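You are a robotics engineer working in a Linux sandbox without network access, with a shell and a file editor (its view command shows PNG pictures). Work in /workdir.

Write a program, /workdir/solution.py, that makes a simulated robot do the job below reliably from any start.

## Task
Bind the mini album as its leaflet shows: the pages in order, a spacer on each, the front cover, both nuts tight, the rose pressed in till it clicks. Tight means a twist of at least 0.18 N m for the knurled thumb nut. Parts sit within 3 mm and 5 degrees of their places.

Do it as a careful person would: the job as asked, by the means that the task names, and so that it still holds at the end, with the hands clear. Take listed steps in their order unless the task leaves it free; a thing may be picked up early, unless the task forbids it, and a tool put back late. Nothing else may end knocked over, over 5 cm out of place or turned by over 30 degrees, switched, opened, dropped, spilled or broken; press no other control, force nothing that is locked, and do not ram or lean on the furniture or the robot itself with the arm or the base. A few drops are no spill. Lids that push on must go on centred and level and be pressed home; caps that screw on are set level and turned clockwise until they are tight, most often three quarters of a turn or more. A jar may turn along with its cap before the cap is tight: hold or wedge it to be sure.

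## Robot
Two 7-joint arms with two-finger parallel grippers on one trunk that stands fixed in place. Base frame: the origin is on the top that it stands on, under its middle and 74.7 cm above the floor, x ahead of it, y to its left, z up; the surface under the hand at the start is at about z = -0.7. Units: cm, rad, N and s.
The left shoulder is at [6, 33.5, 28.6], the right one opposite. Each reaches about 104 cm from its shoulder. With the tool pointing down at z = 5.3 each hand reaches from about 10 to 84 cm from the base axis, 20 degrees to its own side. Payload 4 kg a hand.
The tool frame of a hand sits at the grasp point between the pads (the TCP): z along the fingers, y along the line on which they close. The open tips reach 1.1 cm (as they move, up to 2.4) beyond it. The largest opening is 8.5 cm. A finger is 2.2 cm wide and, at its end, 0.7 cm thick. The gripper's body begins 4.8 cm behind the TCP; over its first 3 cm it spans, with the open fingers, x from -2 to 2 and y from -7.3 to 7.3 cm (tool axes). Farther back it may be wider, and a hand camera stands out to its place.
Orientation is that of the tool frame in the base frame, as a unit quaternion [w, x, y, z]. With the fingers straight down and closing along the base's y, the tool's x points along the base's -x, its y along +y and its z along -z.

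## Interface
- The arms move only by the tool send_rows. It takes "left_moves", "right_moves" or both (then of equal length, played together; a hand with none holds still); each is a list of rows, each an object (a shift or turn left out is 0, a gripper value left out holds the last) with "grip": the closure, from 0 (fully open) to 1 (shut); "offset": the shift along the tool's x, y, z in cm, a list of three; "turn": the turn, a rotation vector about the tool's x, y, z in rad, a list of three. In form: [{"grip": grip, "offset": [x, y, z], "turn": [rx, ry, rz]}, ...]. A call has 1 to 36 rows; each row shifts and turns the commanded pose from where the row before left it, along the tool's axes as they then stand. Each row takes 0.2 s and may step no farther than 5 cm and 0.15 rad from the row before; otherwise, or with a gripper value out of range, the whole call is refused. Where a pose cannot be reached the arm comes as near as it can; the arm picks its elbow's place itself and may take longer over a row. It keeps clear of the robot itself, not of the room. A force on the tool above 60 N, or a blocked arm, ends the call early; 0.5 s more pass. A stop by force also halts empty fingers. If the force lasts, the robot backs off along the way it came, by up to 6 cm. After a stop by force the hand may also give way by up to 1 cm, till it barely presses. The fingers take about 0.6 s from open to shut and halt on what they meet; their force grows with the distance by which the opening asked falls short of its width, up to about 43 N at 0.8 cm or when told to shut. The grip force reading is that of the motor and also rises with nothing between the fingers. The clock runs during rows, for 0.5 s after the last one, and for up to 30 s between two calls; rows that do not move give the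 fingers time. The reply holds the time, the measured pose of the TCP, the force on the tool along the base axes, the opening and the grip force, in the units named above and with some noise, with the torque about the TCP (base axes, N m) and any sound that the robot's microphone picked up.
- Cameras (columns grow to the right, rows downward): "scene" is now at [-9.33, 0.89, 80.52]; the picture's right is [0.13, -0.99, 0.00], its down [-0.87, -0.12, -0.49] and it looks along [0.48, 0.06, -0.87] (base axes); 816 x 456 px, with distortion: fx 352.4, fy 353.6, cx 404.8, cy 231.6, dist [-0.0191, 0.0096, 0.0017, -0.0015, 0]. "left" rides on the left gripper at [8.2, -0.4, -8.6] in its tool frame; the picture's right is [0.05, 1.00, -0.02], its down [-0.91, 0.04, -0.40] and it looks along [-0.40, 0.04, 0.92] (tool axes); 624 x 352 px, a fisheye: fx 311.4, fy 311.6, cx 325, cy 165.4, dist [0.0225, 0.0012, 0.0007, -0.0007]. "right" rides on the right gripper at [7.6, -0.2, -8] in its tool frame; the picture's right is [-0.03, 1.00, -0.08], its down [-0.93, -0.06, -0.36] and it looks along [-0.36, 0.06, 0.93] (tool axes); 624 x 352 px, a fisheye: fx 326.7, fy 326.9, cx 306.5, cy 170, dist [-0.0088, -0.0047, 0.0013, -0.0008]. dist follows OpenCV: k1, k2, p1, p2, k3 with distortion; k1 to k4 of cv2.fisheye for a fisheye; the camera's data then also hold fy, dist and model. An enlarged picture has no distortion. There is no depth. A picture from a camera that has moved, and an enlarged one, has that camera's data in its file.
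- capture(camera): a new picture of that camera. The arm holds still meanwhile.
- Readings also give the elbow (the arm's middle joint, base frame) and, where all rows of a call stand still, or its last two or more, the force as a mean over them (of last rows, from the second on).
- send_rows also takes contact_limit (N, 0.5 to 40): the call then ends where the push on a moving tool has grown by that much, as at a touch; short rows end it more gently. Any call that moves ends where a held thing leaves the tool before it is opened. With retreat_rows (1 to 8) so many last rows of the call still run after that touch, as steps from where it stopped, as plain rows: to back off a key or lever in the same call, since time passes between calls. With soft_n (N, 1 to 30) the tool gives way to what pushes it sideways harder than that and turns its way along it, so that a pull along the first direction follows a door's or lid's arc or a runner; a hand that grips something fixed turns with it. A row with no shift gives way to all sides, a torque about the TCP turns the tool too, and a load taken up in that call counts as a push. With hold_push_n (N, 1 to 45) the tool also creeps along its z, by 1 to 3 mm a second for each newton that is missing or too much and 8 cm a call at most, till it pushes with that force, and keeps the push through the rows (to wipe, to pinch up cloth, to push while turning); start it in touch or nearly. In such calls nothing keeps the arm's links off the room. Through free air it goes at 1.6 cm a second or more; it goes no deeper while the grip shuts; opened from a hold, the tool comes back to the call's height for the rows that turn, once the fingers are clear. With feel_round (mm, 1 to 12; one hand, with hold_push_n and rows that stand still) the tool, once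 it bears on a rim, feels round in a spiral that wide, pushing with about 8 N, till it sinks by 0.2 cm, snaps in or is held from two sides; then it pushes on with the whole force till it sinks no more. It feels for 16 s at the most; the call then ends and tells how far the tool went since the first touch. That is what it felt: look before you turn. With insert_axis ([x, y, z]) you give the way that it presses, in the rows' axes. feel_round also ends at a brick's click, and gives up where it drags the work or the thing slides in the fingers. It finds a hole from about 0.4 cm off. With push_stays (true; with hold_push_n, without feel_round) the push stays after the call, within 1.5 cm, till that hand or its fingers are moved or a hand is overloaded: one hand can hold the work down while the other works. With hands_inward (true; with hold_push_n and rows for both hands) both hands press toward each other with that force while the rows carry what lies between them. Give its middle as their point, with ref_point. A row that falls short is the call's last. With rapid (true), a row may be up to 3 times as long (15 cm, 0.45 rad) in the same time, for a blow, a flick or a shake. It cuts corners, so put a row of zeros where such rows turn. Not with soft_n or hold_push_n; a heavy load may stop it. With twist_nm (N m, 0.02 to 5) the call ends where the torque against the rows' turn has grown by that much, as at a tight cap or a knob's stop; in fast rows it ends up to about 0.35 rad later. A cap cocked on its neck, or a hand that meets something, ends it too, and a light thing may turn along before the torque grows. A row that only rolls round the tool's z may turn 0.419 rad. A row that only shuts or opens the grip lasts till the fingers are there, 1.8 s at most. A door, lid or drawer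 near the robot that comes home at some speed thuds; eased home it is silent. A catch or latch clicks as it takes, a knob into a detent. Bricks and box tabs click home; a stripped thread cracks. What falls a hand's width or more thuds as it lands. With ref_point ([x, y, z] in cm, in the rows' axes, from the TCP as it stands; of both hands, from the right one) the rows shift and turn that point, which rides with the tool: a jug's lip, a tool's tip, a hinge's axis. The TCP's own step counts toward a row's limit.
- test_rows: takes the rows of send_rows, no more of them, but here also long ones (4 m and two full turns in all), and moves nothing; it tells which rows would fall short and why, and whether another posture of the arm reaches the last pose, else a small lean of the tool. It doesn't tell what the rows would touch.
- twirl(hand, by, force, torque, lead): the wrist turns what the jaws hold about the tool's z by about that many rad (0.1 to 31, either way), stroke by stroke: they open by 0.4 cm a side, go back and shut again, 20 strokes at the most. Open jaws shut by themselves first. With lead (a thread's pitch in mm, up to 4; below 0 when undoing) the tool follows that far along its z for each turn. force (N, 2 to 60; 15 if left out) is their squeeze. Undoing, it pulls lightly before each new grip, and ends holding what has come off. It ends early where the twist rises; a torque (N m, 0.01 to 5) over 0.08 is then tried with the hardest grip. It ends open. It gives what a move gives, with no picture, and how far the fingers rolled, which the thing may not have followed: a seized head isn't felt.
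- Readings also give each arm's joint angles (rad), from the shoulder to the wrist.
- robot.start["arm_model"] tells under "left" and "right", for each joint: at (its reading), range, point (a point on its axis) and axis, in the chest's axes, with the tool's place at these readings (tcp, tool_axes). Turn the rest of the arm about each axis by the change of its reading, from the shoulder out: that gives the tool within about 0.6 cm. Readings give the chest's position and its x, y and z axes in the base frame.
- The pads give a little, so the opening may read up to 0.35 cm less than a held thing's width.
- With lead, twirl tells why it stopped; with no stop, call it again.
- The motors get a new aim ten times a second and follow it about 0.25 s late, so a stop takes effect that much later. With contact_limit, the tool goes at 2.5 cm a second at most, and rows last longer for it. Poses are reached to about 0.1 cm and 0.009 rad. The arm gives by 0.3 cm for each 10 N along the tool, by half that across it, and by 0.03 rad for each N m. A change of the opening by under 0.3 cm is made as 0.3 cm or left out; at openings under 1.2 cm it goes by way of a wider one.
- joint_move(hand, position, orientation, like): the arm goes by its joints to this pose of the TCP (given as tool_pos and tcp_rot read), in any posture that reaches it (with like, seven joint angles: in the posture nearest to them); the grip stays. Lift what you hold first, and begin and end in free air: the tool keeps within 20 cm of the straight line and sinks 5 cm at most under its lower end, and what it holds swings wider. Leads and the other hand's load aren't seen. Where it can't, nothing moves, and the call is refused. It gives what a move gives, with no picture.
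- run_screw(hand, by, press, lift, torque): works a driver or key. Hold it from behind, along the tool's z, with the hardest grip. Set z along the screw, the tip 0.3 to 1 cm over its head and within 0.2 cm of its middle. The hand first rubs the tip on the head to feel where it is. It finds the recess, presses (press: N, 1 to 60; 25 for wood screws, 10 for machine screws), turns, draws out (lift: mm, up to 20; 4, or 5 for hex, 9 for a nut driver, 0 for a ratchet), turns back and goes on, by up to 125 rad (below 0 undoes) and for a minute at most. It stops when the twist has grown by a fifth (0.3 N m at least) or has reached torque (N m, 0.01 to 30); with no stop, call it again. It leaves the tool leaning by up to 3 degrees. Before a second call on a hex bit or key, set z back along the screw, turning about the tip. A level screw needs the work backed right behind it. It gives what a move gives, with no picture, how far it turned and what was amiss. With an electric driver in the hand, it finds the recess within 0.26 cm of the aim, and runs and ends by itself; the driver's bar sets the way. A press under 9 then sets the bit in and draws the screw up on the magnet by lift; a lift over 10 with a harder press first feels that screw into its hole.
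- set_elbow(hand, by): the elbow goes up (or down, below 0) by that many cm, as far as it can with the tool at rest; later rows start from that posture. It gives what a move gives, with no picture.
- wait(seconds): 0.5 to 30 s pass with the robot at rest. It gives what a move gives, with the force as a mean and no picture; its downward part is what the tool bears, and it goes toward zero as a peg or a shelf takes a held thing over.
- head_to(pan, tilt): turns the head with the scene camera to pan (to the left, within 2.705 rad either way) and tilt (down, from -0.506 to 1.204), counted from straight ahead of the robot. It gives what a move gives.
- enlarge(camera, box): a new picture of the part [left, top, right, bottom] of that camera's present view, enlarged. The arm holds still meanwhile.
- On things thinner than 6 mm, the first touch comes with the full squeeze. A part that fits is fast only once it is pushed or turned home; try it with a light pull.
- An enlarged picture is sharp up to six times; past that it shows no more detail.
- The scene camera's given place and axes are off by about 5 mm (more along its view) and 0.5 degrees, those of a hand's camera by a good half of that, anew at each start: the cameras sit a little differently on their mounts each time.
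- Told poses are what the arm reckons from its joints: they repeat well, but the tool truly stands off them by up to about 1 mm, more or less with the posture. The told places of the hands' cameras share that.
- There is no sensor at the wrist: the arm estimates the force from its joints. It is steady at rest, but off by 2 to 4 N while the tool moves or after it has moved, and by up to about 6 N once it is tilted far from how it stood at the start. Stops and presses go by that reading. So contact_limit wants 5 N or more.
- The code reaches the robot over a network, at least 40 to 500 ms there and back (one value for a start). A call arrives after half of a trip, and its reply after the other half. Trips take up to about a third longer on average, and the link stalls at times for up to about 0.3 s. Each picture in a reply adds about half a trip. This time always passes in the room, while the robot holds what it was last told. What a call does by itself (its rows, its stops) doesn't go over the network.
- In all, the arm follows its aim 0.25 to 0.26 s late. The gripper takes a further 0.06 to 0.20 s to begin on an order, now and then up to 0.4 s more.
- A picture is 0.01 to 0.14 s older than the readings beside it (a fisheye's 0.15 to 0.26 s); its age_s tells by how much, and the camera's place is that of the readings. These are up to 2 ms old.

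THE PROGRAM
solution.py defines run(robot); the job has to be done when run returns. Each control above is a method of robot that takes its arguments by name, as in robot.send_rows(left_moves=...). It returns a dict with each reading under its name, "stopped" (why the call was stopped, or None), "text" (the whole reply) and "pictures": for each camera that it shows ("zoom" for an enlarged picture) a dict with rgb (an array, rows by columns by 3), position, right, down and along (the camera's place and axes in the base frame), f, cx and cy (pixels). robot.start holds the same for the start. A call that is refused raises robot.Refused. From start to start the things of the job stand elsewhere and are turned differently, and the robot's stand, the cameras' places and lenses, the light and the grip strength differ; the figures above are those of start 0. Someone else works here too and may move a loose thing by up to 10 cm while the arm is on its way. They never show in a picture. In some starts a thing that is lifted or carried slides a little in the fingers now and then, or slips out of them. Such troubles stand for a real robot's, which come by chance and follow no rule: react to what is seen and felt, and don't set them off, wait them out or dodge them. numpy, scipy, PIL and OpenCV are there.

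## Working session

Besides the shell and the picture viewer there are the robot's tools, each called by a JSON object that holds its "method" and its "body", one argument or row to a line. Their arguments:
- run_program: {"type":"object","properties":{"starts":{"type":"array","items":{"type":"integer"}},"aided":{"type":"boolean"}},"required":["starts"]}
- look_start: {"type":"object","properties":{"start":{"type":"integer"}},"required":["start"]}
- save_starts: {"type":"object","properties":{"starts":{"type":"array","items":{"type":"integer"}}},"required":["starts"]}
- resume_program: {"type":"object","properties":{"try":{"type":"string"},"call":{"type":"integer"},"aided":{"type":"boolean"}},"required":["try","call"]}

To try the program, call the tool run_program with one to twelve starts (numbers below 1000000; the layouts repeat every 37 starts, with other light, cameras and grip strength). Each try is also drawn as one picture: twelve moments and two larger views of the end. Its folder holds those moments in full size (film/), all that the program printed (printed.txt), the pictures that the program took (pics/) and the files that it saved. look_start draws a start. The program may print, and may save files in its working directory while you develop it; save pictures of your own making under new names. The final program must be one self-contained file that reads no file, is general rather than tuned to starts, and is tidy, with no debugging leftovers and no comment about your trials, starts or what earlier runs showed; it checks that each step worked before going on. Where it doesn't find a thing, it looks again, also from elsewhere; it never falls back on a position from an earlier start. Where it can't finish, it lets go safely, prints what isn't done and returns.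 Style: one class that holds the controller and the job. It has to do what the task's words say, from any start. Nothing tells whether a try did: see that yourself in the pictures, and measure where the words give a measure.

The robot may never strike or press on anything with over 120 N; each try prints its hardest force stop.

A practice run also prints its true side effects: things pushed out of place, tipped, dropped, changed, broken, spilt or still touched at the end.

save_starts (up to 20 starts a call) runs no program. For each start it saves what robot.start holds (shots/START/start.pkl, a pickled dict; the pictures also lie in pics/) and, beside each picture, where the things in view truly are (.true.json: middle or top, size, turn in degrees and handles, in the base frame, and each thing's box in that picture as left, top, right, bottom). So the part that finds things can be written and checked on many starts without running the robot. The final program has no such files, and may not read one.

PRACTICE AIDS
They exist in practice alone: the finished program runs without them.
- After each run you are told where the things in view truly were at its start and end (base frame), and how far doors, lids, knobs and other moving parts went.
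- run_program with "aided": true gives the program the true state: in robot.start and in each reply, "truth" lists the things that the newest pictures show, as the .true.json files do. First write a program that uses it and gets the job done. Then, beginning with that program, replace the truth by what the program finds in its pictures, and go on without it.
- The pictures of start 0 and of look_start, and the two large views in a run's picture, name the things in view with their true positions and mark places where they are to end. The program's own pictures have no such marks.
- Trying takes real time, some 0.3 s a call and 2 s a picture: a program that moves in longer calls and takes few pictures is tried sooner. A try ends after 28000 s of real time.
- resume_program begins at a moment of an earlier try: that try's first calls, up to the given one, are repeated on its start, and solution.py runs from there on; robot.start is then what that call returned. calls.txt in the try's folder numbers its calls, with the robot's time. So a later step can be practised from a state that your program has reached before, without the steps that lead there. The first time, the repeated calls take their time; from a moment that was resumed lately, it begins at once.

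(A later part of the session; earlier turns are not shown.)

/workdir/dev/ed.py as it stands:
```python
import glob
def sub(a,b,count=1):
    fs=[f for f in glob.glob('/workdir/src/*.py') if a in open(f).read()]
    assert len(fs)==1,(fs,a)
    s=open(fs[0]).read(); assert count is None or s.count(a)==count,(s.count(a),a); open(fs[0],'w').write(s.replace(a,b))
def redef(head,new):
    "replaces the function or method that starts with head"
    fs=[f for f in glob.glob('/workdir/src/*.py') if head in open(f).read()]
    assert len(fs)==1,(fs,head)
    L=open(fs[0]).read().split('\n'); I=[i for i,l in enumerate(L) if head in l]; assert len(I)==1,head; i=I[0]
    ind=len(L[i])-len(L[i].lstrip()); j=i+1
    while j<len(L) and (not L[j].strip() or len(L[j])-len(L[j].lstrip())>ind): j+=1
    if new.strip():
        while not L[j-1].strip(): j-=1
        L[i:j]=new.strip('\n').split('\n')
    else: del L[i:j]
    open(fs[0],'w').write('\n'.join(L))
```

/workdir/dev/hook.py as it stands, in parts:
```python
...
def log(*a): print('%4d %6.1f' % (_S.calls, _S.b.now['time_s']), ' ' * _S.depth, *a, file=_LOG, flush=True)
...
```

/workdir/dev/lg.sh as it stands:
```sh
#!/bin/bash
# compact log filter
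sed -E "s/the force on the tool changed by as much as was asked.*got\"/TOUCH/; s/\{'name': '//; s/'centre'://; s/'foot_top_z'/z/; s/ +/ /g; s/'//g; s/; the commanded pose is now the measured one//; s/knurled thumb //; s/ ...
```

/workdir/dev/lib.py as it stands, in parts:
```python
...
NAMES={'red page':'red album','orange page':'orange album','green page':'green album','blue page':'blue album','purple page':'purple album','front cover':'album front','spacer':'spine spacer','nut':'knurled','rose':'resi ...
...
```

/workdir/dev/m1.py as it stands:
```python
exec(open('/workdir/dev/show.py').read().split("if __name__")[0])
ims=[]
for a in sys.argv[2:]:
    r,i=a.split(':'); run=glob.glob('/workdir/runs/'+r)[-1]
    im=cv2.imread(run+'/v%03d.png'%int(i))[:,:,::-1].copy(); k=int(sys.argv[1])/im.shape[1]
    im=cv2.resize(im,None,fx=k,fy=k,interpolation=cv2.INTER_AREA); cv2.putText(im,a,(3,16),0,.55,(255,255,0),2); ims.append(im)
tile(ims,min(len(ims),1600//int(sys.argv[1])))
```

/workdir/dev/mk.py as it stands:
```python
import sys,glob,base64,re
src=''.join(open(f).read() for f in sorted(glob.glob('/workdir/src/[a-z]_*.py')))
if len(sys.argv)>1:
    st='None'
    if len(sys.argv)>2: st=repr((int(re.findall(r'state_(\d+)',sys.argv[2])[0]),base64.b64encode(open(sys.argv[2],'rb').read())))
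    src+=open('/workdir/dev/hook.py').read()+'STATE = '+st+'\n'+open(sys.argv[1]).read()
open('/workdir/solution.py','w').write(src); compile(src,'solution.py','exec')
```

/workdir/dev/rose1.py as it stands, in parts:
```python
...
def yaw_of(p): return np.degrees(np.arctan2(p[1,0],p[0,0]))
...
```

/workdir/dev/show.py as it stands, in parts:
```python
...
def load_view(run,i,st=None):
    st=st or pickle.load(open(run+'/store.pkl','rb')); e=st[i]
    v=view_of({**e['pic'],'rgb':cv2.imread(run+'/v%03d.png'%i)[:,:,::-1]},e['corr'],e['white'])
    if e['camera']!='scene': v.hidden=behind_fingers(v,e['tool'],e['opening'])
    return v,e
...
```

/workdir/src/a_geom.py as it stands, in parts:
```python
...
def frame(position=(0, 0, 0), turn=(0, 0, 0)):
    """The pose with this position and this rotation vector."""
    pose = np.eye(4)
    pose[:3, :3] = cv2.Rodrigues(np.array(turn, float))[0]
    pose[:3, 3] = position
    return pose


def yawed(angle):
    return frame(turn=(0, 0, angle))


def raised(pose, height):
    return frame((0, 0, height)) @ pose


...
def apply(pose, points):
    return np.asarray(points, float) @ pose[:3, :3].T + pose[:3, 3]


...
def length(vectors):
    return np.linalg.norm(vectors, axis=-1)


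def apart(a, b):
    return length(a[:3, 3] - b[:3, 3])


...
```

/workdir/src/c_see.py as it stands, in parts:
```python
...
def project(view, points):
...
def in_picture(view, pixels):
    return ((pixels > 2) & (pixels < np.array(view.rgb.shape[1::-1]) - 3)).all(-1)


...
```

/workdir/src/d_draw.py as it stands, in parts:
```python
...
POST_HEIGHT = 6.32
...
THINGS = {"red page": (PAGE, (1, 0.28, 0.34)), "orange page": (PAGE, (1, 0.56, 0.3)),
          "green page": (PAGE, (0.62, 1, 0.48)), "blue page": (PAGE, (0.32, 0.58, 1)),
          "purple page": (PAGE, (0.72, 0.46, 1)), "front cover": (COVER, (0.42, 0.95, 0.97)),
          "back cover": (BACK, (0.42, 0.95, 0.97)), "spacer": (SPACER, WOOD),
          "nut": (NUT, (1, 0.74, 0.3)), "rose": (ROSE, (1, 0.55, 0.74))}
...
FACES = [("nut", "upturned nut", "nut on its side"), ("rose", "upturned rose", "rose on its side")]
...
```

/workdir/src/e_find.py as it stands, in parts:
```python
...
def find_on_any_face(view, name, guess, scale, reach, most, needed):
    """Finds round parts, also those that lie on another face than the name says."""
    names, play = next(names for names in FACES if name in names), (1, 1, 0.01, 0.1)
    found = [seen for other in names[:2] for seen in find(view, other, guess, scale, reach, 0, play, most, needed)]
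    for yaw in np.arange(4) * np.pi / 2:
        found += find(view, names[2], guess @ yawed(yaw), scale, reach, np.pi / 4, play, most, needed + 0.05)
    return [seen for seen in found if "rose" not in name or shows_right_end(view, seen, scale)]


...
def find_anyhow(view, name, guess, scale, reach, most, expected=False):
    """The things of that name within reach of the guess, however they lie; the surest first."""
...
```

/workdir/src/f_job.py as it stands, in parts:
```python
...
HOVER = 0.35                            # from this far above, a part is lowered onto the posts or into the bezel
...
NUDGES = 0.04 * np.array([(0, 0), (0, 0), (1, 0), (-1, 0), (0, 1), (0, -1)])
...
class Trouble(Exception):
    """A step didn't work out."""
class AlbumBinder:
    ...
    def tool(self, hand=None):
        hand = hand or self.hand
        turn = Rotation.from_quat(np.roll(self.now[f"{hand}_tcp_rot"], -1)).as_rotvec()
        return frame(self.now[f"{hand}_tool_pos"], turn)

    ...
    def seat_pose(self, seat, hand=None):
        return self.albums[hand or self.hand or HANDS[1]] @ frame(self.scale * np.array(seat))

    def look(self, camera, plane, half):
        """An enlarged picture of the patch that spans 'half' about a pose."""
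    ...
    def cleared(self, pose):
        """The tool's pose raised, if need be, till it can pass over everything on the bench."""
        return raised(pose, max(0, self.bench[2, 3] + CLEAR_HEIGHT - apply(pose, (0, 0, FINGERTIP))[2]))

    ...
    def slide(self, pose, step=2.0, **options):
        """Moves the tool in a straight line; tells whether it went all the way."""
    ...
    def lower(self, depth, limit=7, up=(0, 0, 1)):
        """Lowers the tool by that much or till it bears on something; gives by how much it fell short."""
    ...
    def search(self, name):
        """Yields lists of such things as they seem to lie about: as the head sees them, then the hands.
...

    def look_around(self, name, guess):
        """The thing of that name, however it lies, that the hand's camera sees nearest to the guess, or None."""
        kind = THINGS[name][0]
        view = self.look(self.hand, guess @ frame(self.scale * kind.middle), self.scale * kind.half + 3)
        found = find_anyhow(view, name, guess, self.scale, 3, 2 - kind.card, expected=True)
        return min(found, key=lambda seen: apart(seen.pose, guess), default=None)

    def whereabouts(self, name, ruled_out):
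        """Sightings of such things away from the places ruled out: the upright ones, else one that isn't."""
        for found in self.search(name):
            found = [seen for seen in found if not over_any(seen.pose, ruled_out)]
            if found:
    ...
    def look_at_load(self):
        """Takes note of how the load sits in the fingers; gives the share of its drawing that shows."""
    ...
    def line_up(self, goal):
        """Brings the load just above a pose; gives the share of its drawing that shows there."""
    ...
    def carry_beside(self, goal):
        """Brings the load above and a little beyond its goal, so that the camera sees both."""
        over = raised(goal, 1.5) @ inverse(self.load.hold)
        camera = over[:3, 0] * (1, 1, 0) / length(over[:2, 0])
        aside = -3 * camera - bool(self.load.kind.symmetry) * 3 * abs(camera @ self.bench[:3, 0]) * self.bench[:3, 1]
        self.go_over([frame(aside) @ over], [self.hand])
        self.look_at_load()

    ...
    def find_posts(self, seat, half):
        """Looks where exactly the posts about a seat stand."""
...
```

```bash
cd /workdir; grep -A25 "checkpoint 17" runs/029_start145/log.txt | dev/lg.sh 170 | head -30; python3 - <<'E'
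import pickle
S=pickle.load(open('runs/029_start145/store.pkl','rb'))
n=0
for i,s in enumerate(S):
    f=[(a[0],round(a[2],2)) for a in s['fits'] if 'rose' in a[0].lower()]
    if f and n<14: n+=1; print(i,s['camera'],s['white'].round(),sorted(f,key=lambda a:-a[1])[:4])
E
cat dev/lib.py; cat dev/show.py
```

```text
 633 1133.4 ==== checkpoint 17 pressing in the rose 11:48:26 cpu 54
 635 1137.6 plan 1 left cost 7.2 side -2.36 lean 0.00 shift 0.0 turn 0.00 [12.27 0.85 -0.44] [-0.001 -0.002 0.001]
 639 1149.3 look_at v135 rose [0.8, 0.51, 0.51] None | album: None 
 685 1231.7 TROUBLE in whereabouts no rose is to be seen within reach
 689 1238.2 plan 1 right cost 5.4 side 2.36 lean 0.00 shift -0.0 turn 0.00 [12.3 0.79 -0.32] [-0.001 -0.002 -0.001]
 694 1248.5 look_at v150 rose [0.83, 0.51, 0.5] None | album: None 
 741 1334.1 TROUBLE in whereabouts no rose is to be seen within reach
 745 1340.6 plan 1 right cost 14.3 side 2.36 lean 0.00 shift -0.0 turn 0.00 [12.51 0.85 -0.63] [-0.001 -0.002 -0.001]
 750 1352.7 look_at v165 rose [0.64, 0.47, 0.46] None | album: None 
 797 1439.4 TROUBLE in whereabouts no rose is to be seen within reach
 801 1446.0 plan 1 left cost 11.8 side -2.36 lean 0.00 shift 0.0 turn 0.00 [12.11 0.81 -0.24] [0. -0.002 0.001]
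 805 1454.8 look_at v180 rose [0.53, 0.52, 0.51] None | album: None 
 851 1538.0 TROUBLE in whereabouts no rose is to be seen within reach
 855 1544.8 plan 1 left cost 17.7 side 3.14 lean 0.00 shift -0.0 turn 0.00 [12.17 0.82 -0.3 ] [-0.001 -0.001 0.001]
 859 1555.6 look_at v195 rose [0.81, 0.55, 0.55] None | album: None 
 905 1639.0 TROUBLE in whereabouts no rose is to be seen within reach
 909 1645.5 plan 1 right cost 21.5 side 2.36 lean 0.00 shift -0.0 turn 0.00 [12.43 0.82 -0.51] [-0.002 -0.002 -0.001]
 914 1657.2 look_at v210 rose [0.62, 0.53, 0.53] None | album: None 
 961 1742.5 TROUBLE in whereabouts no rose is to be seen within reach
 965 1749.0 plan 1 left cost 23.2 side -2.36 lean 0.00 shift 0.0 turn 0.00 [12.16 0.82 -0.31] [-0.001 -0.002 0.001]
 969 1759.0 look_at v225 rose [0.53, 0.52, 0.47] None | album: None 
1015 1843.1 TROUBLE in whereabouts no rose is to be seen within reach
1019 1849.8 plan 1 right cost 28.6 side 2.36 lean 0.00 shift -0.0 turn 0.00 [12.44 0.83 -0.53] [-0.001 -0.002 -0.001]
1024 1862.8 look_at v240 rose [0.79, 0.51, 0.47] None | album: None 
1071 1948.0 TROUBLE in whereabouts no rose is to be seen within reach
1075 1954.5 plan 1 left cost 31.1 side -2.36 lean 0.00 shift 0.0 turn 0.00 [12.27 0.86 -0.47] [-0.001 -0.002 0.001]
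134 scene [254. 252. 231.] [('upturned rose', 0.96), ('ROSE', 0.93), ('rose on its side', 0.73), ('rose on its side', 0.72)]
135 left [223. 231. 207.] [('upturned rose', 0.8), ('rose on its side', 0.51), ('rose on its side', 0.51), ('rose on its side', 0.48)]
136 scene [254. 252. 231.] [('upturned rose', 1.0), ('ROSE', 0.97), ('rose on its side', 0.74), ('rose on its side', 0.71)]
138 scene [254. 252. 231.] [('ROSE', 0.99), ('rose on its side', 0.76), ('rose on its side', 0.68), ('rose on its side', 0.67)]
144 right [252. 249. 224.] [('upturned rose', 0.79), ('rose on its side', 0.62), ('rose on its side', 0.58), ('ROSE', 0.55)]
145 right [252. 249. 224.] [('rose on its side', 0.53)]
146 left [223. 231. 207.] [('upturned rose', 1.0), ('ROSE', 0.99), ('rose on its side', 0.75), ('rose on its side', 0.68)]
148 left [223. 231. 207.] [('rose on its side', 0.56), ('rose on its side', 0.37)]
149 scene [254. 252. 231.] [('upturned rose', 0.99), ('ROSE', 0.96), ('rose on its side', 0.75), ('rose on its side', 0.68)]
150 right [252. 249. 224.] [('upturned rose', 0.83), ('ROSE', 0.51), ('rose on its side', 0.5), ('rose on its side', 0.47)]
151 scene [254. 252. 231.] [('ROSE', 1.0), ('upturned rose', 1.0), ('rose on its side', 0.66), ('rose on its side', 0.66)]
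153 scene [254. 252. 231.] [('ROSE', 1.0), ('rose on its side', 0.68), ('rose on its side', 0.62), ('rose on its side', 0.61)]
159 right [252. 249. 224.] [('upturned rose', 1.0), ('rose on its side', 0.57), ('ROSE', 0.54), ('rose on its side', 0.54)]
160 right [252. 249. 224.] [('rose on its side', 0.51), ('ROSE', 0.46)]
import sys,time,glob; sys.path.insert(0,'/workdir/dev')
from cam import truth,start,pickle,matframe
exec(''.join(open(f).read() for f in sorted(glob.glob('/workdir/src/[a-z]_*.py'))))
np.set_printoptions(precision=3,suppress=True,linewidth=170)
def true_album(s):
    c,R,sc=matframe(s%37); M=frame(c); M[:3,:3]=R; return M@frame((-1.85*sc,0,0.3)),sc
def tile(ims,cols):
    H=max(i.shape[0] for i in ims);W=max(i.shape[1] for i in ims); M=np.zeros((-(-len(ims)//cols)*H,cols*W,3),np.uint8)
    for k,i in enumerate(ims): M[k//cols*H:k//cols*H+i.shape[0],k%cols*W:k%cols*W+i.shape[1]]=np.clip(i,0,255)
    cv2.imwrite('/workdir/dev/a.png',M[:,:,::-1])
NAMES={'red page':'red album','orange page':'orange album','green page':'green album','blue page':'blue album','purple page':'purple album','front cover':'album front','spacer':'spine spacer','nut':'knurled','rose':'resin'}
def true_poses(s,name,T=None):
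    kind=THINGS[name][0]; sc=matframe(s%37)[2]; out=[]
    for t in (T or truth(s%37)):
        if t['name'].startswith(NAMES[name]):
            c=np.array(t['centre'],float); c[2]=t['foot_top_z'][0]+kind.thickness*sc
            out.append(frame(c,(0,0,np.radians(t['yaw']+90)))@frame(-sc*kind.middle))
    return out
def overlay(view,items,k=1):
    im=cv2.resize(np.clip(view.rgb,0,255).astype(np.uint8),None,fx=k,fy=k)
    for kind,pose,sc in items:
        e=drawn_edges(view,kind,pose,sc)
        for p in project(view,apply(pose,e[:,:3])):
            if np.abs(p).max()<5000: cv2.circle(im,tuple(np.round(((p+.5)*k-.5)*16).astype(int).tolist()),16,(255,0,255),-1,cv2.LINE_AA,4)
    return im
exec(open('/workdir/dev/lib.py').read())
def load_view(run,i,st=None):
    st=st or pickle.load(open(run+'/store.pkl','rb')); e=st[i]
    v=view_of({**e['pic'],'rgb':cv2.imread(run+'/v%03d.png'%i)[:,:,::-1]},e['corr'],e['white'])
    if e['camera']!='scene': v.hidden=behind_fingers(v,e['tool'],e['opening'])
    return v,e
if __name__=='__main__' and len(sys.argv)>3:
    run=glob.glob('/workdir/runs/'+sys.argv[1])[-1]; size=int(sys.argv[2]); st=pickle.load(open(run+'/store.pkl','rb')); ims=[]
    for a in sys.argv[3:]:
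        v,e=load_view(run,int(a)%len(st),st); F=sorted(e['fits'],key=lambda f:-f[2])[:1]
        im=overlay(v,[((THINGS[f[0]][0] if f[0] in THINGS else globals()[f[0]]),f[1],e['scale']) for f in F]); k=size/im.shape[1]
        im=cv2.resize(im,None,fx=k,fy=k,interpolation=cv2.INTER_AREA); cv2.putText(im,a+' '+' '.join('%.2f'%f[2] for f in F),(3,16),0,.55,(255,255,0),2); ims.append(im)
    tile(ims,min(len(ims),1600//size))
```

```bash
cd /workdir && python3 dev/odd.py '029*' | grep -E "^---|TROUBLE|FORCED|catch|press_on|POSTS|left the|thud|MOVED|lower" | grep -v "no rose" | cut -c1-150
```

```text
--- 029_start137
 251 394.1 lower 3.66 short 3.34 [1.5, -0.5, 2.0] err [0. 0. 0.]
 259 404.6 catch: threaded at try 2
--- 029_start138
 113 217.1 TROUBLE in line_up the spacer doesnt sit in the fingers as it should
 135 265.8 FORCED search v37 [(spacer, 1.00)] [([7.0, -28.7, 0.2], 0), ([9.5, -34.7, 0.2], 0)]
--- 029_start139
 68 117.2 TROUBLE in fetch the right arm has no free way
 265 373.0 lower 3.71 short 0.13 [0.4, -1.9, 2.1] err [0. 0. 0.]
--- 029_start140
 298 407.4 TROUBLE in pick_up the spacer is no longer where it was
 303 414.2 FORCED search v78 [(spacer, 0.74)] []
 310 430.6 FORCED search v81 [(spacer, 0.80)] []
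 312 430.6 FORCED search v83 [(spacer, 0.80)] []
 320 453.6 FORCED search v87 [(spacer, 1.00)] []
 428 599.4 send_rows [stopped in row 7 (left hand): the held thing left the tool] [-0.3, 0.4, -0.4]
 428 599.4 TROUBLE in pick_up the front cover has slipped out of the fingers
 433 604.9 FORCED search v115 [(front cover, 0.92)] [([-6.6, -20.0, 1.0], 0)]
--- 029_start141
 194 270.6 lower 7.40 short 0.63 [1.4, -1.3, 1.8] err [0. 0. 0.]
 201 279.7 push: press_on (array([0., 0., 2.]), 6, array([[0.28, 0. ],
--- 029_start142
 194 352.9 lower 7.38 short 0.50 [-1.3, 0.4, 1.3] err [0. 0. 0.]
 202 366.0 push: press_on (array([0., 0., 2.]), 6, array([[0.28, 0. ],
--- 029_start143
 366 487.9 joint_move [stopped (right hand): the held thing left the tool] [0.3, -0.3, -0.2]
 366 487.9 TROUBLE in swing the spacer has slipped out of the fingers
 371 492.9 FORCED search v95 [(spacer, 1.00)] [([6.1, -26.7, 0.6], 6)]
--- 029_start144
 316 515.3 lower 2.73 short 2.37 [0.1, 0.5, -0.2] err [0. 0. 0.]
 324 526.0 catch: threaded at try 2
 445 722.0 fit v113 POSTS 0.62 [-0.04 -0.01 0. ] [-0. 0. 0.]
 516 893.9 TROUBLE in pick_up the nut is no longer where it was
 522 904.0 FORCED search v123 [(nut, 0.90)] []
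 530 926.8 FORCED search v127 [(nut, 0.97)] []
 547 963.1 fit v131 POSTS 0.61 [0.01 -0.06 0. ] [-0. -0. -0.001]
--- 029_start145
 75 137.6 joint_move [stopped (left hand): the held thing left the tool] [3.1, 0.2, 5.0]
 75 137.6 TROUBLE in swing the red page has slipped out of the fingers
 79 143.3 FORCED search v21 [(red page, 0.99)] [([2.4, -0.9, 2.8], 24)]
 210 349.4 lower 7.43 short 0.55 [0.0, -0.8, 1.0] err [0. 0. 0.]
 218 361.4 push: press_on (array([0., 0., 2.]), 6, array([[0.28, 0. ],
 452 738.3 lower 3.99 short 0.93 [2.5, 1.4, 4.3] err [0. 0. 0.]
 459 748.7 push: press_on (array([0. , 0. , 5.32]), 6, array([[0.28, 0. ],
--- 029_start146
 295 484.7 TROUBLE in pick_up the spacer is no longer where it was
 300 491.8 FORCED search v79 [(spacer, 0.81), (spacer, 0.81)] []
 308 505.0 FORCED search v83 [(spacer, 1.00)] []
--- 029_start147
 296 445.8 TROUBLE in pick_up the spacer is no longer where it was
 301 454.6 FORCED search v78 [(spacer, 0.81), (spacer, 0.80)] []
 308 469.0 FORCED search v81 [(spacer, 0.82), (spacer, 0.81)] []
 315 488.2 FORCED search v84 [(spacer, 0.80)] []
 318 488.2 FORCED search v87 [(spacer, 1.00)] []
--- 029_start157
 159 269.9 lower 4.78 short 2.33 [-1.3, 1.9, 3.2] err [0. 0. 0.]
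 194 309.6 TROUBLE in thread the orange page doesnt go onto the posts
 214 352.5 FORCED search v57 [(orange page, 1.00)] [([8.4, 18.4, 0.9], 0)]
 486 778.3 send_rows [stopped in row 6 (left hand): the held thing left the tool] [-1.3, 0.4, -0.3]
 486 778.3 TROUBLE in pick_up the front cover has slipped out of the fingers
 491 784.5 FORCED search v126 [(front cover, 0.95)] [([-4.9, -18.4, 1.0], 0)]
```

```bash
cd /workdir && python3 dev/show.py 029_start145 400 134 135 146 150 165 180 195 210
```

```text
(no output)
```

View /workdir/dev/a.png

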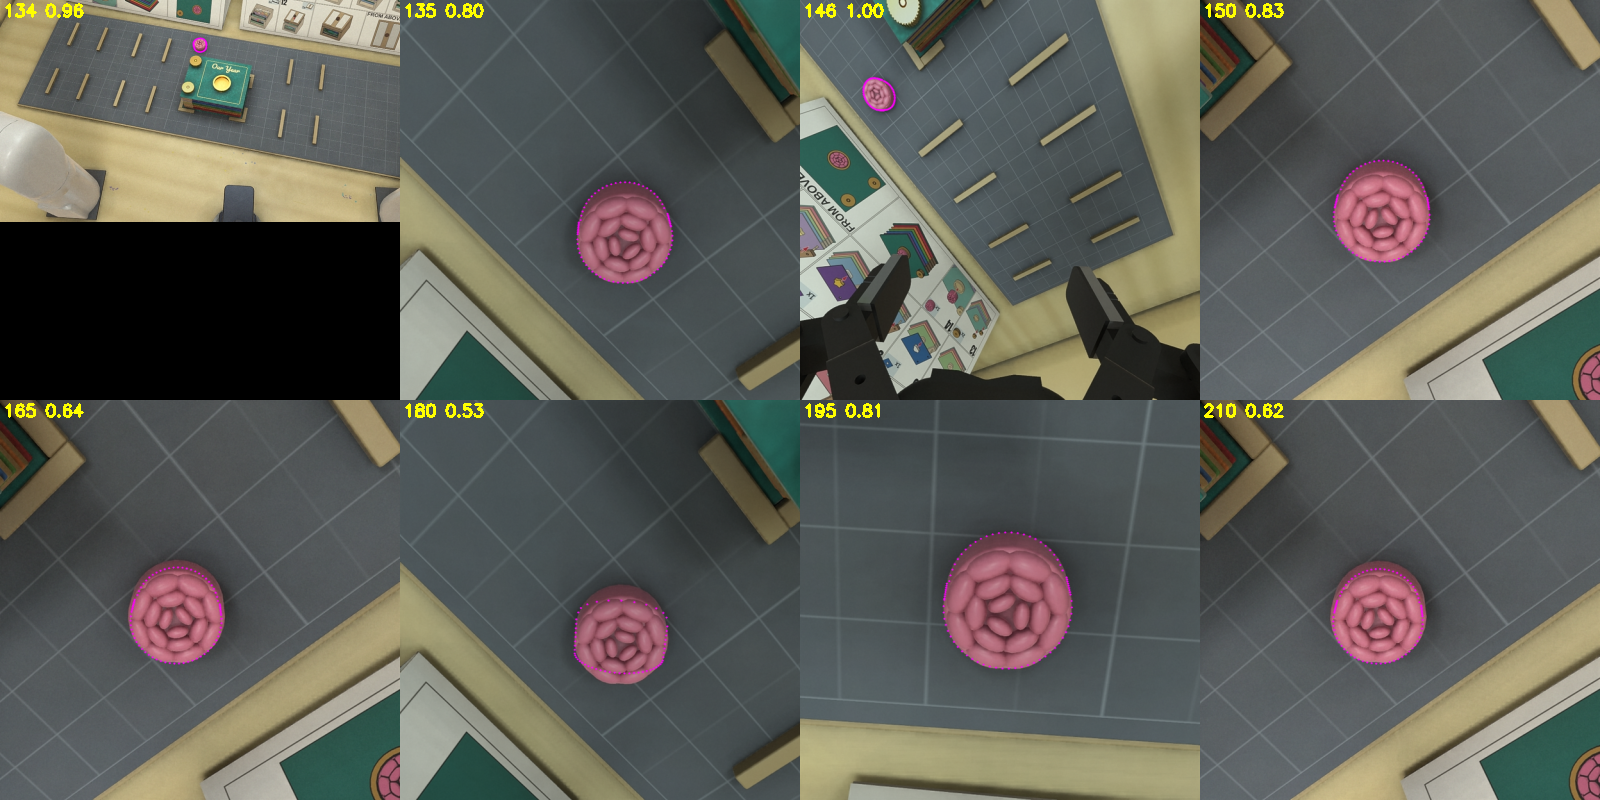

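```bash
cd /workdir && cat > dev/t20.py <<'E'
"round parts: scene height errors, and the close look's tolerance of a wrong height"
import sys; ARGS=sys.argv[1:]; sys.argv=sys.argv[:1]
exec(open('/workdir/dev/show.py').read().split("if __name__")[0])
from multiprocessing import Pool
cv2.setNumThreads(1)
def cases(run):
    st=pickle.load(open(run+'/store.pkl','rb')); out=[]
    for i,e in enumerate(st[:175]):
        for name in ('rose','nut'):
            if any(f[0]==name+' on its side' for f in e['fits']) or any(f[0]=='upturned '+name for f in e['fits']): out.append((run,i,name,{i:e}))
    return out
def work(c):
    run,i,name,st=c; v,e=load_view(run,i,st); kind=THINGS[name][0]; sc=e['scale']; alb=e['albums'][e['camera'] if e['camera']!='scene' else 'right']
    T=[frame((*t['centre'][:2],t['foot_top_z'][0]+kind.thickness*sc),(0,0,yaw_of(alb))) for t in e['truth'] if t['name'].startswith(NAMES[name]) and t['tilt']<3 and t['centre'][2]<alb[2,3]+2]
    if not T: return None
    T.sort(key=lambda p:length(project(v,p[:3,3])-np.array(v.rgb.shape[1::-1])/2)); true=T[0]
    if e['camera']=='scene':
        if not in_picture(v,project(v,true[:3,3])): return None
        f=[s for s in find_anyhow(v,name,true,sc,6,2) if s.name==name and length((s.pose-true)[:2,3])<2.5]
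        return ('scene',name,(f[0].pose-true)[2,3] if f else np.nan)
    if apart(v.pose,true)>27: return None
    res=[]
    for dz in (-2,-1.5,-1,-0.5,0,0.5,1,1.5,2):
        g=frame((0.4,0.3,dz))@true
        f=find_anyhow(v,name,g,sc,3,2,expected=True); s=min(f,key=lambda s:apart(s.pose,g),default=None)
        res.append(0 if s is None else 1 if s.name==name and apart(s.pose,true)<0.45 else 2)
    return ('hand',name,res,run[-8:],i)
if __name__=='__main__':
    C=sum([cases(r) for r in sorted(glob.glob('/workdir/runs/02[589]*'))],[])
    with Pool() as p: R=[r for r in p.map(work,C,1) if r]
    for name in ('rose','nut'):
        z=np.array([r[2] for r in R if r[:2]==('scene',name)]); print(name,'scene n',len(z),'nan',np.isnan(z).sum(),'dz pct',np.nanpercentile(z,[0,10,50,90,100]))
        h=np.array([r[2] for r in R if r[:2]==('hand',name)]); print(' hand n',len(h),'none',(h==0).sum(0),'wrong',(h==2).sum(0))
        print('  ',[(r[3],r[4]) for r in R if r[:2]==('hand',name) and r[2][4]!=1])
E
nproc; time python3 dev/t20.py
```

```text
2
rose scene n 45 nan 0 dz pct [-1.621 -1.407 -0.688  0.011  0.744]
 hand n 37 none [35 33  2  0  0  0  0  0 21] wrong [2 2 0 0 0 0 0 1 3]
   []
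nut scene n 77 nan 8 dz pct [-0.081  0.25   0.606  1.11   1.607]
 hand n 71 none [0 0 0 0 0 0 0 0 0] wrong [0 1 0 0 0 0 0 0 0]
   []
real	5m27.419s
user	10m43.854s
sys	0m1.042s
```

```bash
cd /workdir && python3 - <<'E'
exec(open('dev/ed.py').read())
sub('''    """Finds round parts, also those that lie on another face than the name says."""
    names, play = next(names for names in FACES if name in names), (1, 1, 0.01, 0.1)
''','''    """Finds round parts, also those that lie on another face than the name says. Only from nearby
    does their size tell how high they lie."""
    names = next(names for names in FACES if name in names)
    play = (1, 1 if apart(view.pose, guess) < 50 else 0.05, 0.01, 0.1)
''')
redef('    def look_around(self','''
    def look_around(self, name, guess):
        """The thing of that name, however it lies, that the hand's camera sees nearest to the guess, or None."""
        kind = THINGS[name][0]
        view = self.look(self.hand, guess @ frame(self.scale * kind.middle), self.scale * kind.half + 3)
        for height in (0, 1.5, -1.5) if kind.round else (0,):
            found = find_anyhow(view, name, raised(guess, height), self.scale, 3, 2 - kind.card, expected=True)
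            if found:
                return min(found, key=lambda seen: apart(seen.pose, guess))
        return None
''')
E
awk '$1>=100 && $1<=114' runs/029_start138/log.txt | dev/lg.sh 170; echo; awk '$1>=140 && $1<=196' runs/029_start157/log.txt | dev/lg.sh 170
```

```text
 101 196.5 look_at v28 spacer [0.56] [-1.05 0.25 0.07] [-0.113 -0.04 0.003] | album: [9.1 -34.24 0.61] [-0.103 -0.033 -0.107]
 103 200.8 lower 1.20 short 0.00 [0.3, 0.9, 0.7] err [0.003 0.032 0.036]
 104 202.3 shut 2.11 69.8 [0.2, 2.0, -0.8]
 108 210.9 look_at v29 spacer [0.39, 0.31, 0.28] None | album: None
 110 213.1 fit v30 POSTS 1.00 [-0.03 0.02 0.04] [-0. -0. -0.001]
 113 217.1 look_at v31 spacer [0.47, 0.17] None | album: None
 113 217.1 TROUBLE in line_up the spacer doesnt sit in the fingers as it should

 140 241.9 look_at v39 orange page [0.99] [0.01 -0.01 0. ] [-0.001 0. -0.001] | album: [8.46 18.35 0.63] [0.002 -0.002 -0.001]
 142 245.7 lower 1.20 short 0.00 [-1.9, -0.5, 0.3] err [-0.012 0.003 -0.023]
 143 247.1 shut 2.92 45.4 [-1.8, -0.5, 0.4]
 147 254.2 look_at v40 orange page [0.99] [0. 0.02 -0.05] [0.001 -0.001 -0.001] | album: [0.01 -2.98 8.88] [0.001 -0.001 -0.002]
 149 256.0 fit v41 POSTS 1.00 [-0.01 -0. 0.03] [-0. 0. 0.]
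 152 259.4 look_at v42 orange page [0.99] [0. 0.03 0. ] [0.001 -0. -0.001] | album: [0.01 0.02 7.85] [0.002 -0.001 -0.003]
 153 260.9 lined up [0.04 -0. 0.38] [0.002 -0.001 -0.003]
 154 262.9 lower 1.05 short 0.00 [-0.2, 0.4, -0.1] err [-0.033 -0.004 -0.009]
 156 264.2 look_at v43 orange page [0.93] [0.04 -0.06 0.05] [0. 0. -0.002] | album: [0.02 -0.05 5.97] [0.002 -0.001 -0.005]
 157 267.1 send_rows ["stopped in row 8 (left hand): TOUCH] [-0.3, -1.7, 2.4]
 158 268.5 send_rows ["stopped in row 3 (left hand): TOUCH] [-0.5, 0.2, 3.2]
 159 269.9 send_rows ["stopped in row 3 (left hand): TOUCH] [-1.3, 1.9, 3.2]
 159 269.9 lower 4.78 short 2.33 [-1.3, 1.9, 3.2] err [0. 0. 0.]
 162 272.9 look_at v44 orange page [0.98] [0. 0.05 0.06] [0.009 -0.003 -0.003] | album: [0.01 -0.11 7.76] [0. -0.001 -0.012]
 163 274.5 lined up [0.06 -0.12 0.26] [-0.008 -0.003 -0.013]
 164 276.4 lower 1.05 short 0.00 [-0.8, 2.1, 1.1] err [-0.034 -0.113 -0.081]
 166 277.7 look_at v45 orange page [0.59, 0.57] [0.01 -0.06 0.06] [0.004 -0.003 -0.003] | album: [0.04 -0.19 5.87] [-0.003 -0.005 -0.016]
 169 280.9 look_at v46 orange page [0.99] [-0.01 0.01 -0.06] [-0.004 0.002 0.001] | album: [0.02 -0.13 7.62] [-0.017 0.005 -0.005]
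 170 282.4 lined up [-0.03 -0.1 0.29] [-0.006 -0.001 -0.005]
 171 284.4 lower 1.05 short 0.00 [1.0, -0.5, 0.4] err [-0.105 -0.141 -0.024]
 173 285.7 look_at v47 orange page [0.58, 0.58] [0.04 -0.02 0. ] [0.003 -0.003 -0.005] | album: [-0.01 -0.16 5.87] [-0.003 -0.005 -0.011]
 176 288.8 look_at v48 orange page [0.98] [-0.06 0.06 -0.01] [-0.005 0.003 0.004] | album: [-0.12 -0.04 7.7 ] [-0.016 0.004 -0.007]
 177 290.3 lined up [-0.07 -0.06 0.2 ] [-0.016 0.004 -0.007]
 178 292.4 lower 1.05 short 0.00 [-1.5, 1.9, 0.9] err [-0.063 -0.061 -0.067]
 180 293.6 look_at v49 orange page [0.59, 0.58] [0.09 -0.09 0.02] [0.002 -0.002 -0.004] | album: [0.01 -0.18 5.8 ] [-0.013 0.003 -0.013]
 183 296.8 look_at v50 orange page [1.0] [-0.01 0.04 -0.01] [-0.004 0.001 0.004] | album: [-0.06 -0.02 7.65] [-0.016 0.004 -0.008]
 184 298.4 lined up [-0.05 -0.04 0.29] [-0.008 0.006 -0.006]
 185 300.4 lower 1.05 short 0.00 [-1.7, 0.6, 2.9] err [-0.038 -0.057 -0.026]
 187 301.7 look_at v51 orange page [0.61, 0.6] [0.03 -0.04 0.03] [0.002 -0.002 -0.007] | album: [-0. -0.07 5.89] [-0.005 0.003 -0.013]
 190 304.8 look_at v52 orange page [0.96] [0. 0.03 -0.06] [-0.005 0.002 0.005] | album: [-0.02 -0.12 7.67] [-0.011 0.007 -0.009]
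 191 306.4 lined up [-0.03 -0.07 0.17] [-0.009 0.001 -0.008]
 192 308.3 lower 1.05 short 0.00 [-0.1, 1.4, 1.4] err [-0.022 -0.066 -0.1 ]
 194 309.6 look_at v53 orange page [0.61, 0.6] [-0.02 -0.07 0.07] [0.007 -0.003 -0.008] | album: [-0. -0.2 5.85] [-0. -0.004 -0.017]
 194 309.6 TROUBLE in thread the orange page doesnt go onto the posts
```

```bash
cd /workdir && awk '$1>=92 && $1<=100' runs/029_start138/log.txt | dev/lg.sh 170; python3 dev/m1.py 400 029_start138:27 029_start138:28 029_start138:29 029_start138:31 029_start157:42 029_start157:43 029_start157:44 029_start157:45
```

```text
 93 179.4 plan 5 right cost 9.5 side 3.14 lean 0.00 shift -0.0 turn 0.00 [10. -34.16 0.36] [0. 0.014 -0.117]
 97 190.8 look_at v27 spacer [0.99, 0.51, 0.51] [0.16 -0.42 0.18] [0.012 -0.012 0.007] | album: [10.11 -34.59 0.53] [0.011 0.001 -0.11 ] 
```

View /workdir/dev/a.png

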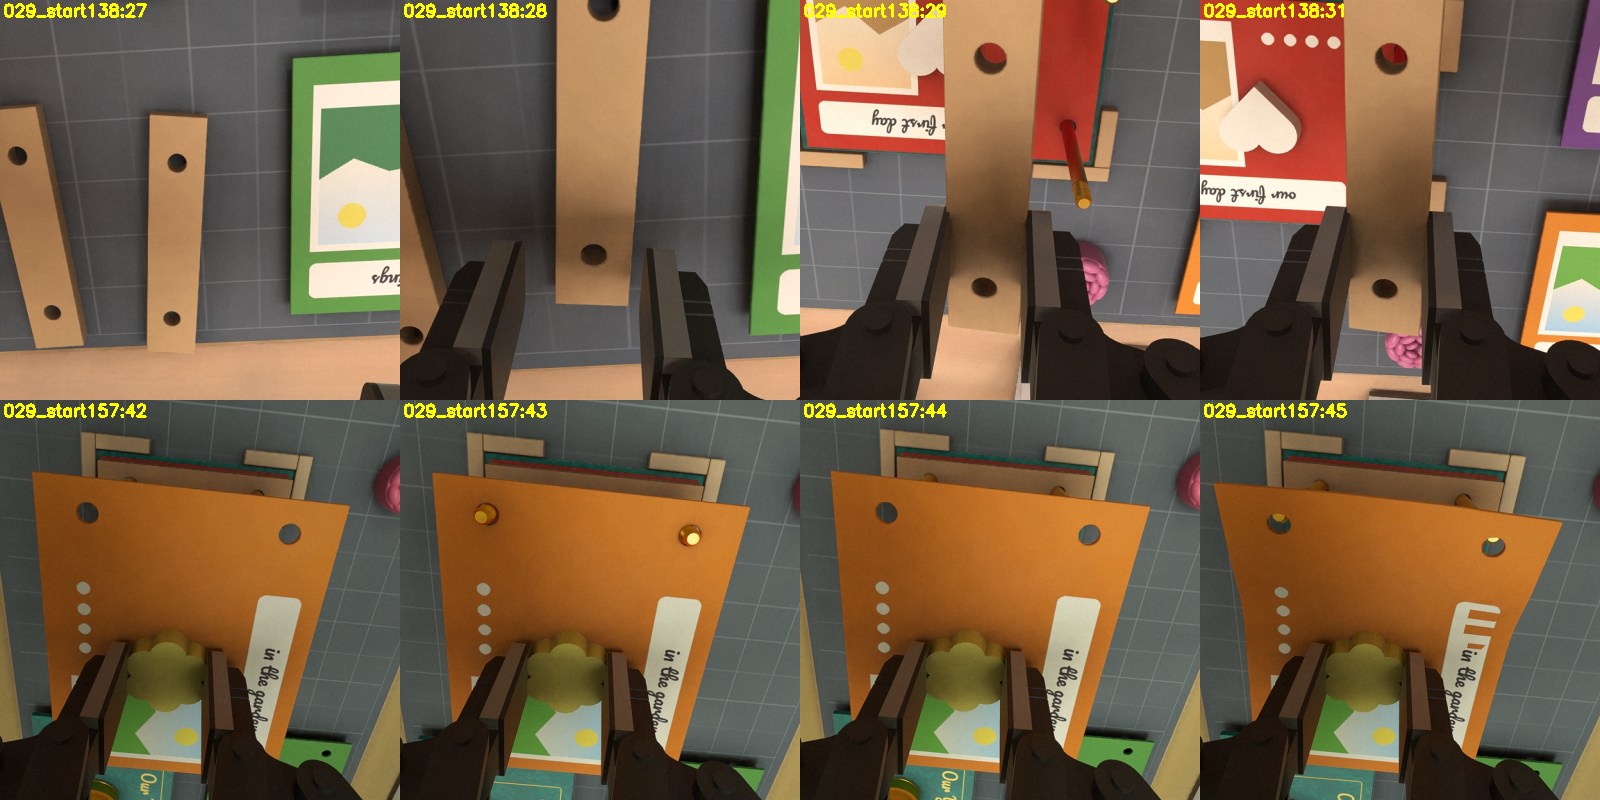

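```bash
cd /workdir && python3 - <<'E'
import glob,re,numpy as np
np.set_printoptions(precision=3,suppress=True,linewidth=150)
A=[];seq=[]
for r in sorted(glob.glob('runs/02[2589]*')):
    last=None;n=0;cur=[]
    for l in open(r+'/log.txt'):
        if 'POSTS' in l or 'checkpoint' in l:
            if len(cur)>1: seq.append((r[-8:],cur))
            n=0;cur=[]
        m=re.search(r'lined up \[(.*?)\] \[(.*?)\]',l)
        if m: last=np.array((m[1]+' '+m[2]).split(),float)-[0,0,.35,0,0,0]; n+=1; cur.append(last)
        m=re.search(r'lower 1.05 short 0.00 .* err \[(.*?)\]',l)
        if m and last is not None: A.append([n,*last,*np.array(m[1].split(),float)]); last=None
A=np.array(A); F=A[A[:,0]==1]; G=A[A[:,0]>1]
print(len(F),'first: rms',np.sqrt((F[:,1:]**2).mean(0)),'max',np.abs(F[:,1:]).max(0)); print(len(G),'later: rms',np.sqrt((G[:,1:]**2).mean(0)))
print('corr',[round(np.corrcoef(F[:,1+i],F[:,7+i])[0,1],2) for i in range(3)])
for r,c in seq: print(r,' | '.join(str(np.round(x[[0,1,5]],3)) for x in c))
E
```

```text
488 first: rms [0.032 0.034 0.034 0.003 0.002 0.003 0.023 0.024 0.065] max [0.09  0.11  0.1   0.007 0.006 0.006 0.068 0.068 0.305]
21 later: rms [0.046 0.053 0.062 0.006 0.003 0.005 0.047 0.057 0.091]
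corr [np.float64(0.14), np.float64(0.14), np.float64(0.04)]
_start41 [ 0.01   0.01  -0.001] | [-0.09   0.     0.002] | [-0.22  -0.03  -0.008] | [-0.12  -0.05   0.002] | [ 0.04 -0.09  0.  ] | [-0.05  -0.07   0.005]
_start41 [ 0.04   0.01  -0.006] | [ 0.05  -0.01   0.004] | [ 0.    -0.    -0.006] | [0.04  0.05  0.005] | [-0.05   0.02  -0.005] | [-0.    -0.04  -0.002]
_start41 [-0.02 -0.02  0.  ] | [-0.04  -0.07  -0.001] | [-0.04  -0.05  -0.003] | [-0.08  -0.01  -0.003] | [-0.03   0.     0.001] | [-0.05  -0.02  -0.003]
_start41 [-0.01   0.01   0.002] | [ 0.02  -0.04  -0.005] | [-0.     0.09   0.004] | [0.01  0.07  0.004] | [-0.06   0.02  -0.005] | [-0.07   0.02  -0.005]
_start51 [ 0.02   0.06  -0.004] | [0.04 0.01 0.  ]
_start60 [-0.04   0.03  -0.004] | [ 0.01  -0.07   0.005]
start112 [ 0.02  -0.    -0.005] | [0.03  0.07  0.003]
start113 [-0.03  0.01  0.  ] | [-0.   -0.07  0.  ]
start113 [-0.07   0.03  -0.003] | [-0.01   0.02  -0.002]
start118 [-0.02   0.02  -0.001] | [-0.    -0.     0.001]
start118 [ 0.06  -0.01  -0.003] | [-0.01   0.02  -0.003]
start119 [ 0.    -0.    -0.003] | [ 0.02 -0.    0.  ]
start120 [-0.06   0.01  -0.004] | [0.01  0.01  0.002]
start122 [ 0.02  -0.04   0.001] | [-0.02   0.01  -0.007] | [-0.03  -0.02   0.001] | [-0.07   0.01  -0.001] | [-0.1   -0.02   0.005]
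start126 [ 0.     0.04  -0.004] | [-0.02   0.06  -0.002]
start126 [-0.04   0.01  -0.006] | [0.09  0.    0.007] | [-0.02  -0.03  -0.003]
start133 [0.05  0.02  0.003] | [-0.06   0.05  -0.005]
start135 [ 0.01  -0.03  -0.002] | [-0.01  -0.04  -0.002]
start137 [-0.03  -0.02   0.002] | [-0.07   0.01   0.002]
start144 [-0.     0.04   0.001] | [-0.04   0.01   0.001]
start157 [ 0.04  -0.    -0.003] | [ 0.06  -0.12  -0.013] | [-0.03  -0.1   -0.005] | [-0.07  -0.06  -0.007] | [-0.05  -0.04  -0.006] | [-0.03  -0.07  -0.008]
```

```bash
cd /workdir && python3 - <<'E'
exec(open('dev/ed.py').read())
redef('    def thread(self','''
    def thread(self, seat):
        """Brings the load over the posts and lowers it along them; where it catches or bends, it is
        lifted off, lined up afresh and set over by a hair."""
        load = self.load
        tips = (*seat[:2], POST_HEIGHT + load.kind.thickness)
        for nudge in NUDGES:
            self.carry_beside(self.seat_pose(tips) @ yawed(load.turn))
            self.offered.add(tuple(seat))
            self.find_posts(seat, (4.3, 1.2) if load.kind.symmetry else 3)
            goal = self.seat_pose(tips) @ frame((*nudge, 0), (0, 0, load.turn))
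            share = self.line_up(goal)
            self.lower(HOVER + 0.7)
            unbent = self.look_at_load() > 0.87 * share
            height = apply(self.tool() @ load.hold, self.scale * load.kind.holes)[:, 2].max()
            if unbent and height < goal[2, 3] - 0.25:
                if self.lower(max(0, height - self.seat_pose(seat)[2, 3]) + 0.02, 8) < 0.3:
                    return
            self.slide(self.cleared(self.aim), 1.0)
        raise Trouble(f"the {load.name} doesn't go onto the posts")
''')
E
cat > dev/t21.py <<'E'
import sys; sys.argv=sys.argv[:1]
exec(open('/workdir/dev/t20.py').read().split("if __name__=='__main__':\n    C=")[0])
C=[c for c in sum([cases(r) for r in sorted(glob.glob('/workdir/runs/02[89]*'))],[]) if c[3][c[1]]['camera']=='scene']
with Pool() as p: R=[r for r in p.map(work,C,1) if r]
for name in ('rose','nut'):
    z=np.array([r[2] for r in R if r[:2]==('scene',name)]); print(name,'scene n',len(z),'nan',np.isnan(z).sum(),'dz pct',np.nanpercentile(z,[0,10,50,90,100]))
E
time python3 dev/t21.py; grep -h -c "" runs/02[89]*/log.txt >/dev/null; python3 - <<'E'
import glob,pickle
for r in sorted(glob.glob('/workdir/runs/02[89]*')):
    S=pickle.load(open(r+'/store.pkl','rb'))[:145]; o=[]
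    for i,s in enumerate(S):
        if s['camera']=='scene' and any('nut' in f[0].lower() for f in s['fits']): o.append('%d:'%i+'/'.join('%.2f'%x for x in sorted([f[2] for f in s['fits'] if f[0]=='NUT'])[::-1][:2]))
    print(r[-3:],' '.join(o),end=' | ')
E
```

```text
rose scene n 32 nan 0 dz pct [-0.02  -0.018 -0.01  -0.002  0.01 ]
nut scene n 49 nan 0 dz pct [-0.001  0.002  0.006  0.009  0.013]
125 112:0.99/0.98 122:0.98 | 126 116:0.97/0.93 126:0.97 | 127 112:0.99/0.99 122:0.98/0.40 | 128 107:0.99/0.94 117:0.94/0.40 | 129 110:0.97/0.92 120:0.93 | 130 107:0.93/0.92 117:0.90 | 131 112:0.98/0.97 122:0.98 | 132 110:0.99/0.95 120:0.95/0.35 | 133 109:0.99/0.93 119:0.93/0.38 | 134 107:0.97/0.94 117:0.98/0.32 | 135 109:0.98/0.94 119:0.92 | 136 106:1.00/0.98 116:0.97 | 137 109:0.97/0.95 119:0.98/0.61 | 138 118:0.95/0.95 128:0.95 | 139 114:1.00/0.99 124:0.99 | 140 123:0.99/0.94 133:0.95 | 141 107:1.00/0.97 117:1.00 | 142 107:0.99/0.97 117:0.97 | 143 111:0.99/0.95 121:1.00 | 144 109:0.98/0.94 119:0.98/0.36 122:0.95/0.41 123:0.90/0.52 125:0.94/0.45 126:0.85/0.32 127:0.97 | 145 110:0.95/0.94 120:0.97 | 146 115:1.00/0.98 125:0.99 | 147 119:0.99/0.98 129:0.99 | 157 134:0.95/0.94 144:0.94 | 
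real	0m24.599s
user	0m47.147s
sys	0m0.603s
```

```bash
cd /workdir && awk 'length>120' src/*.py; python3 dev/mk.py dev/drop.py
```

```text
(no output)
```

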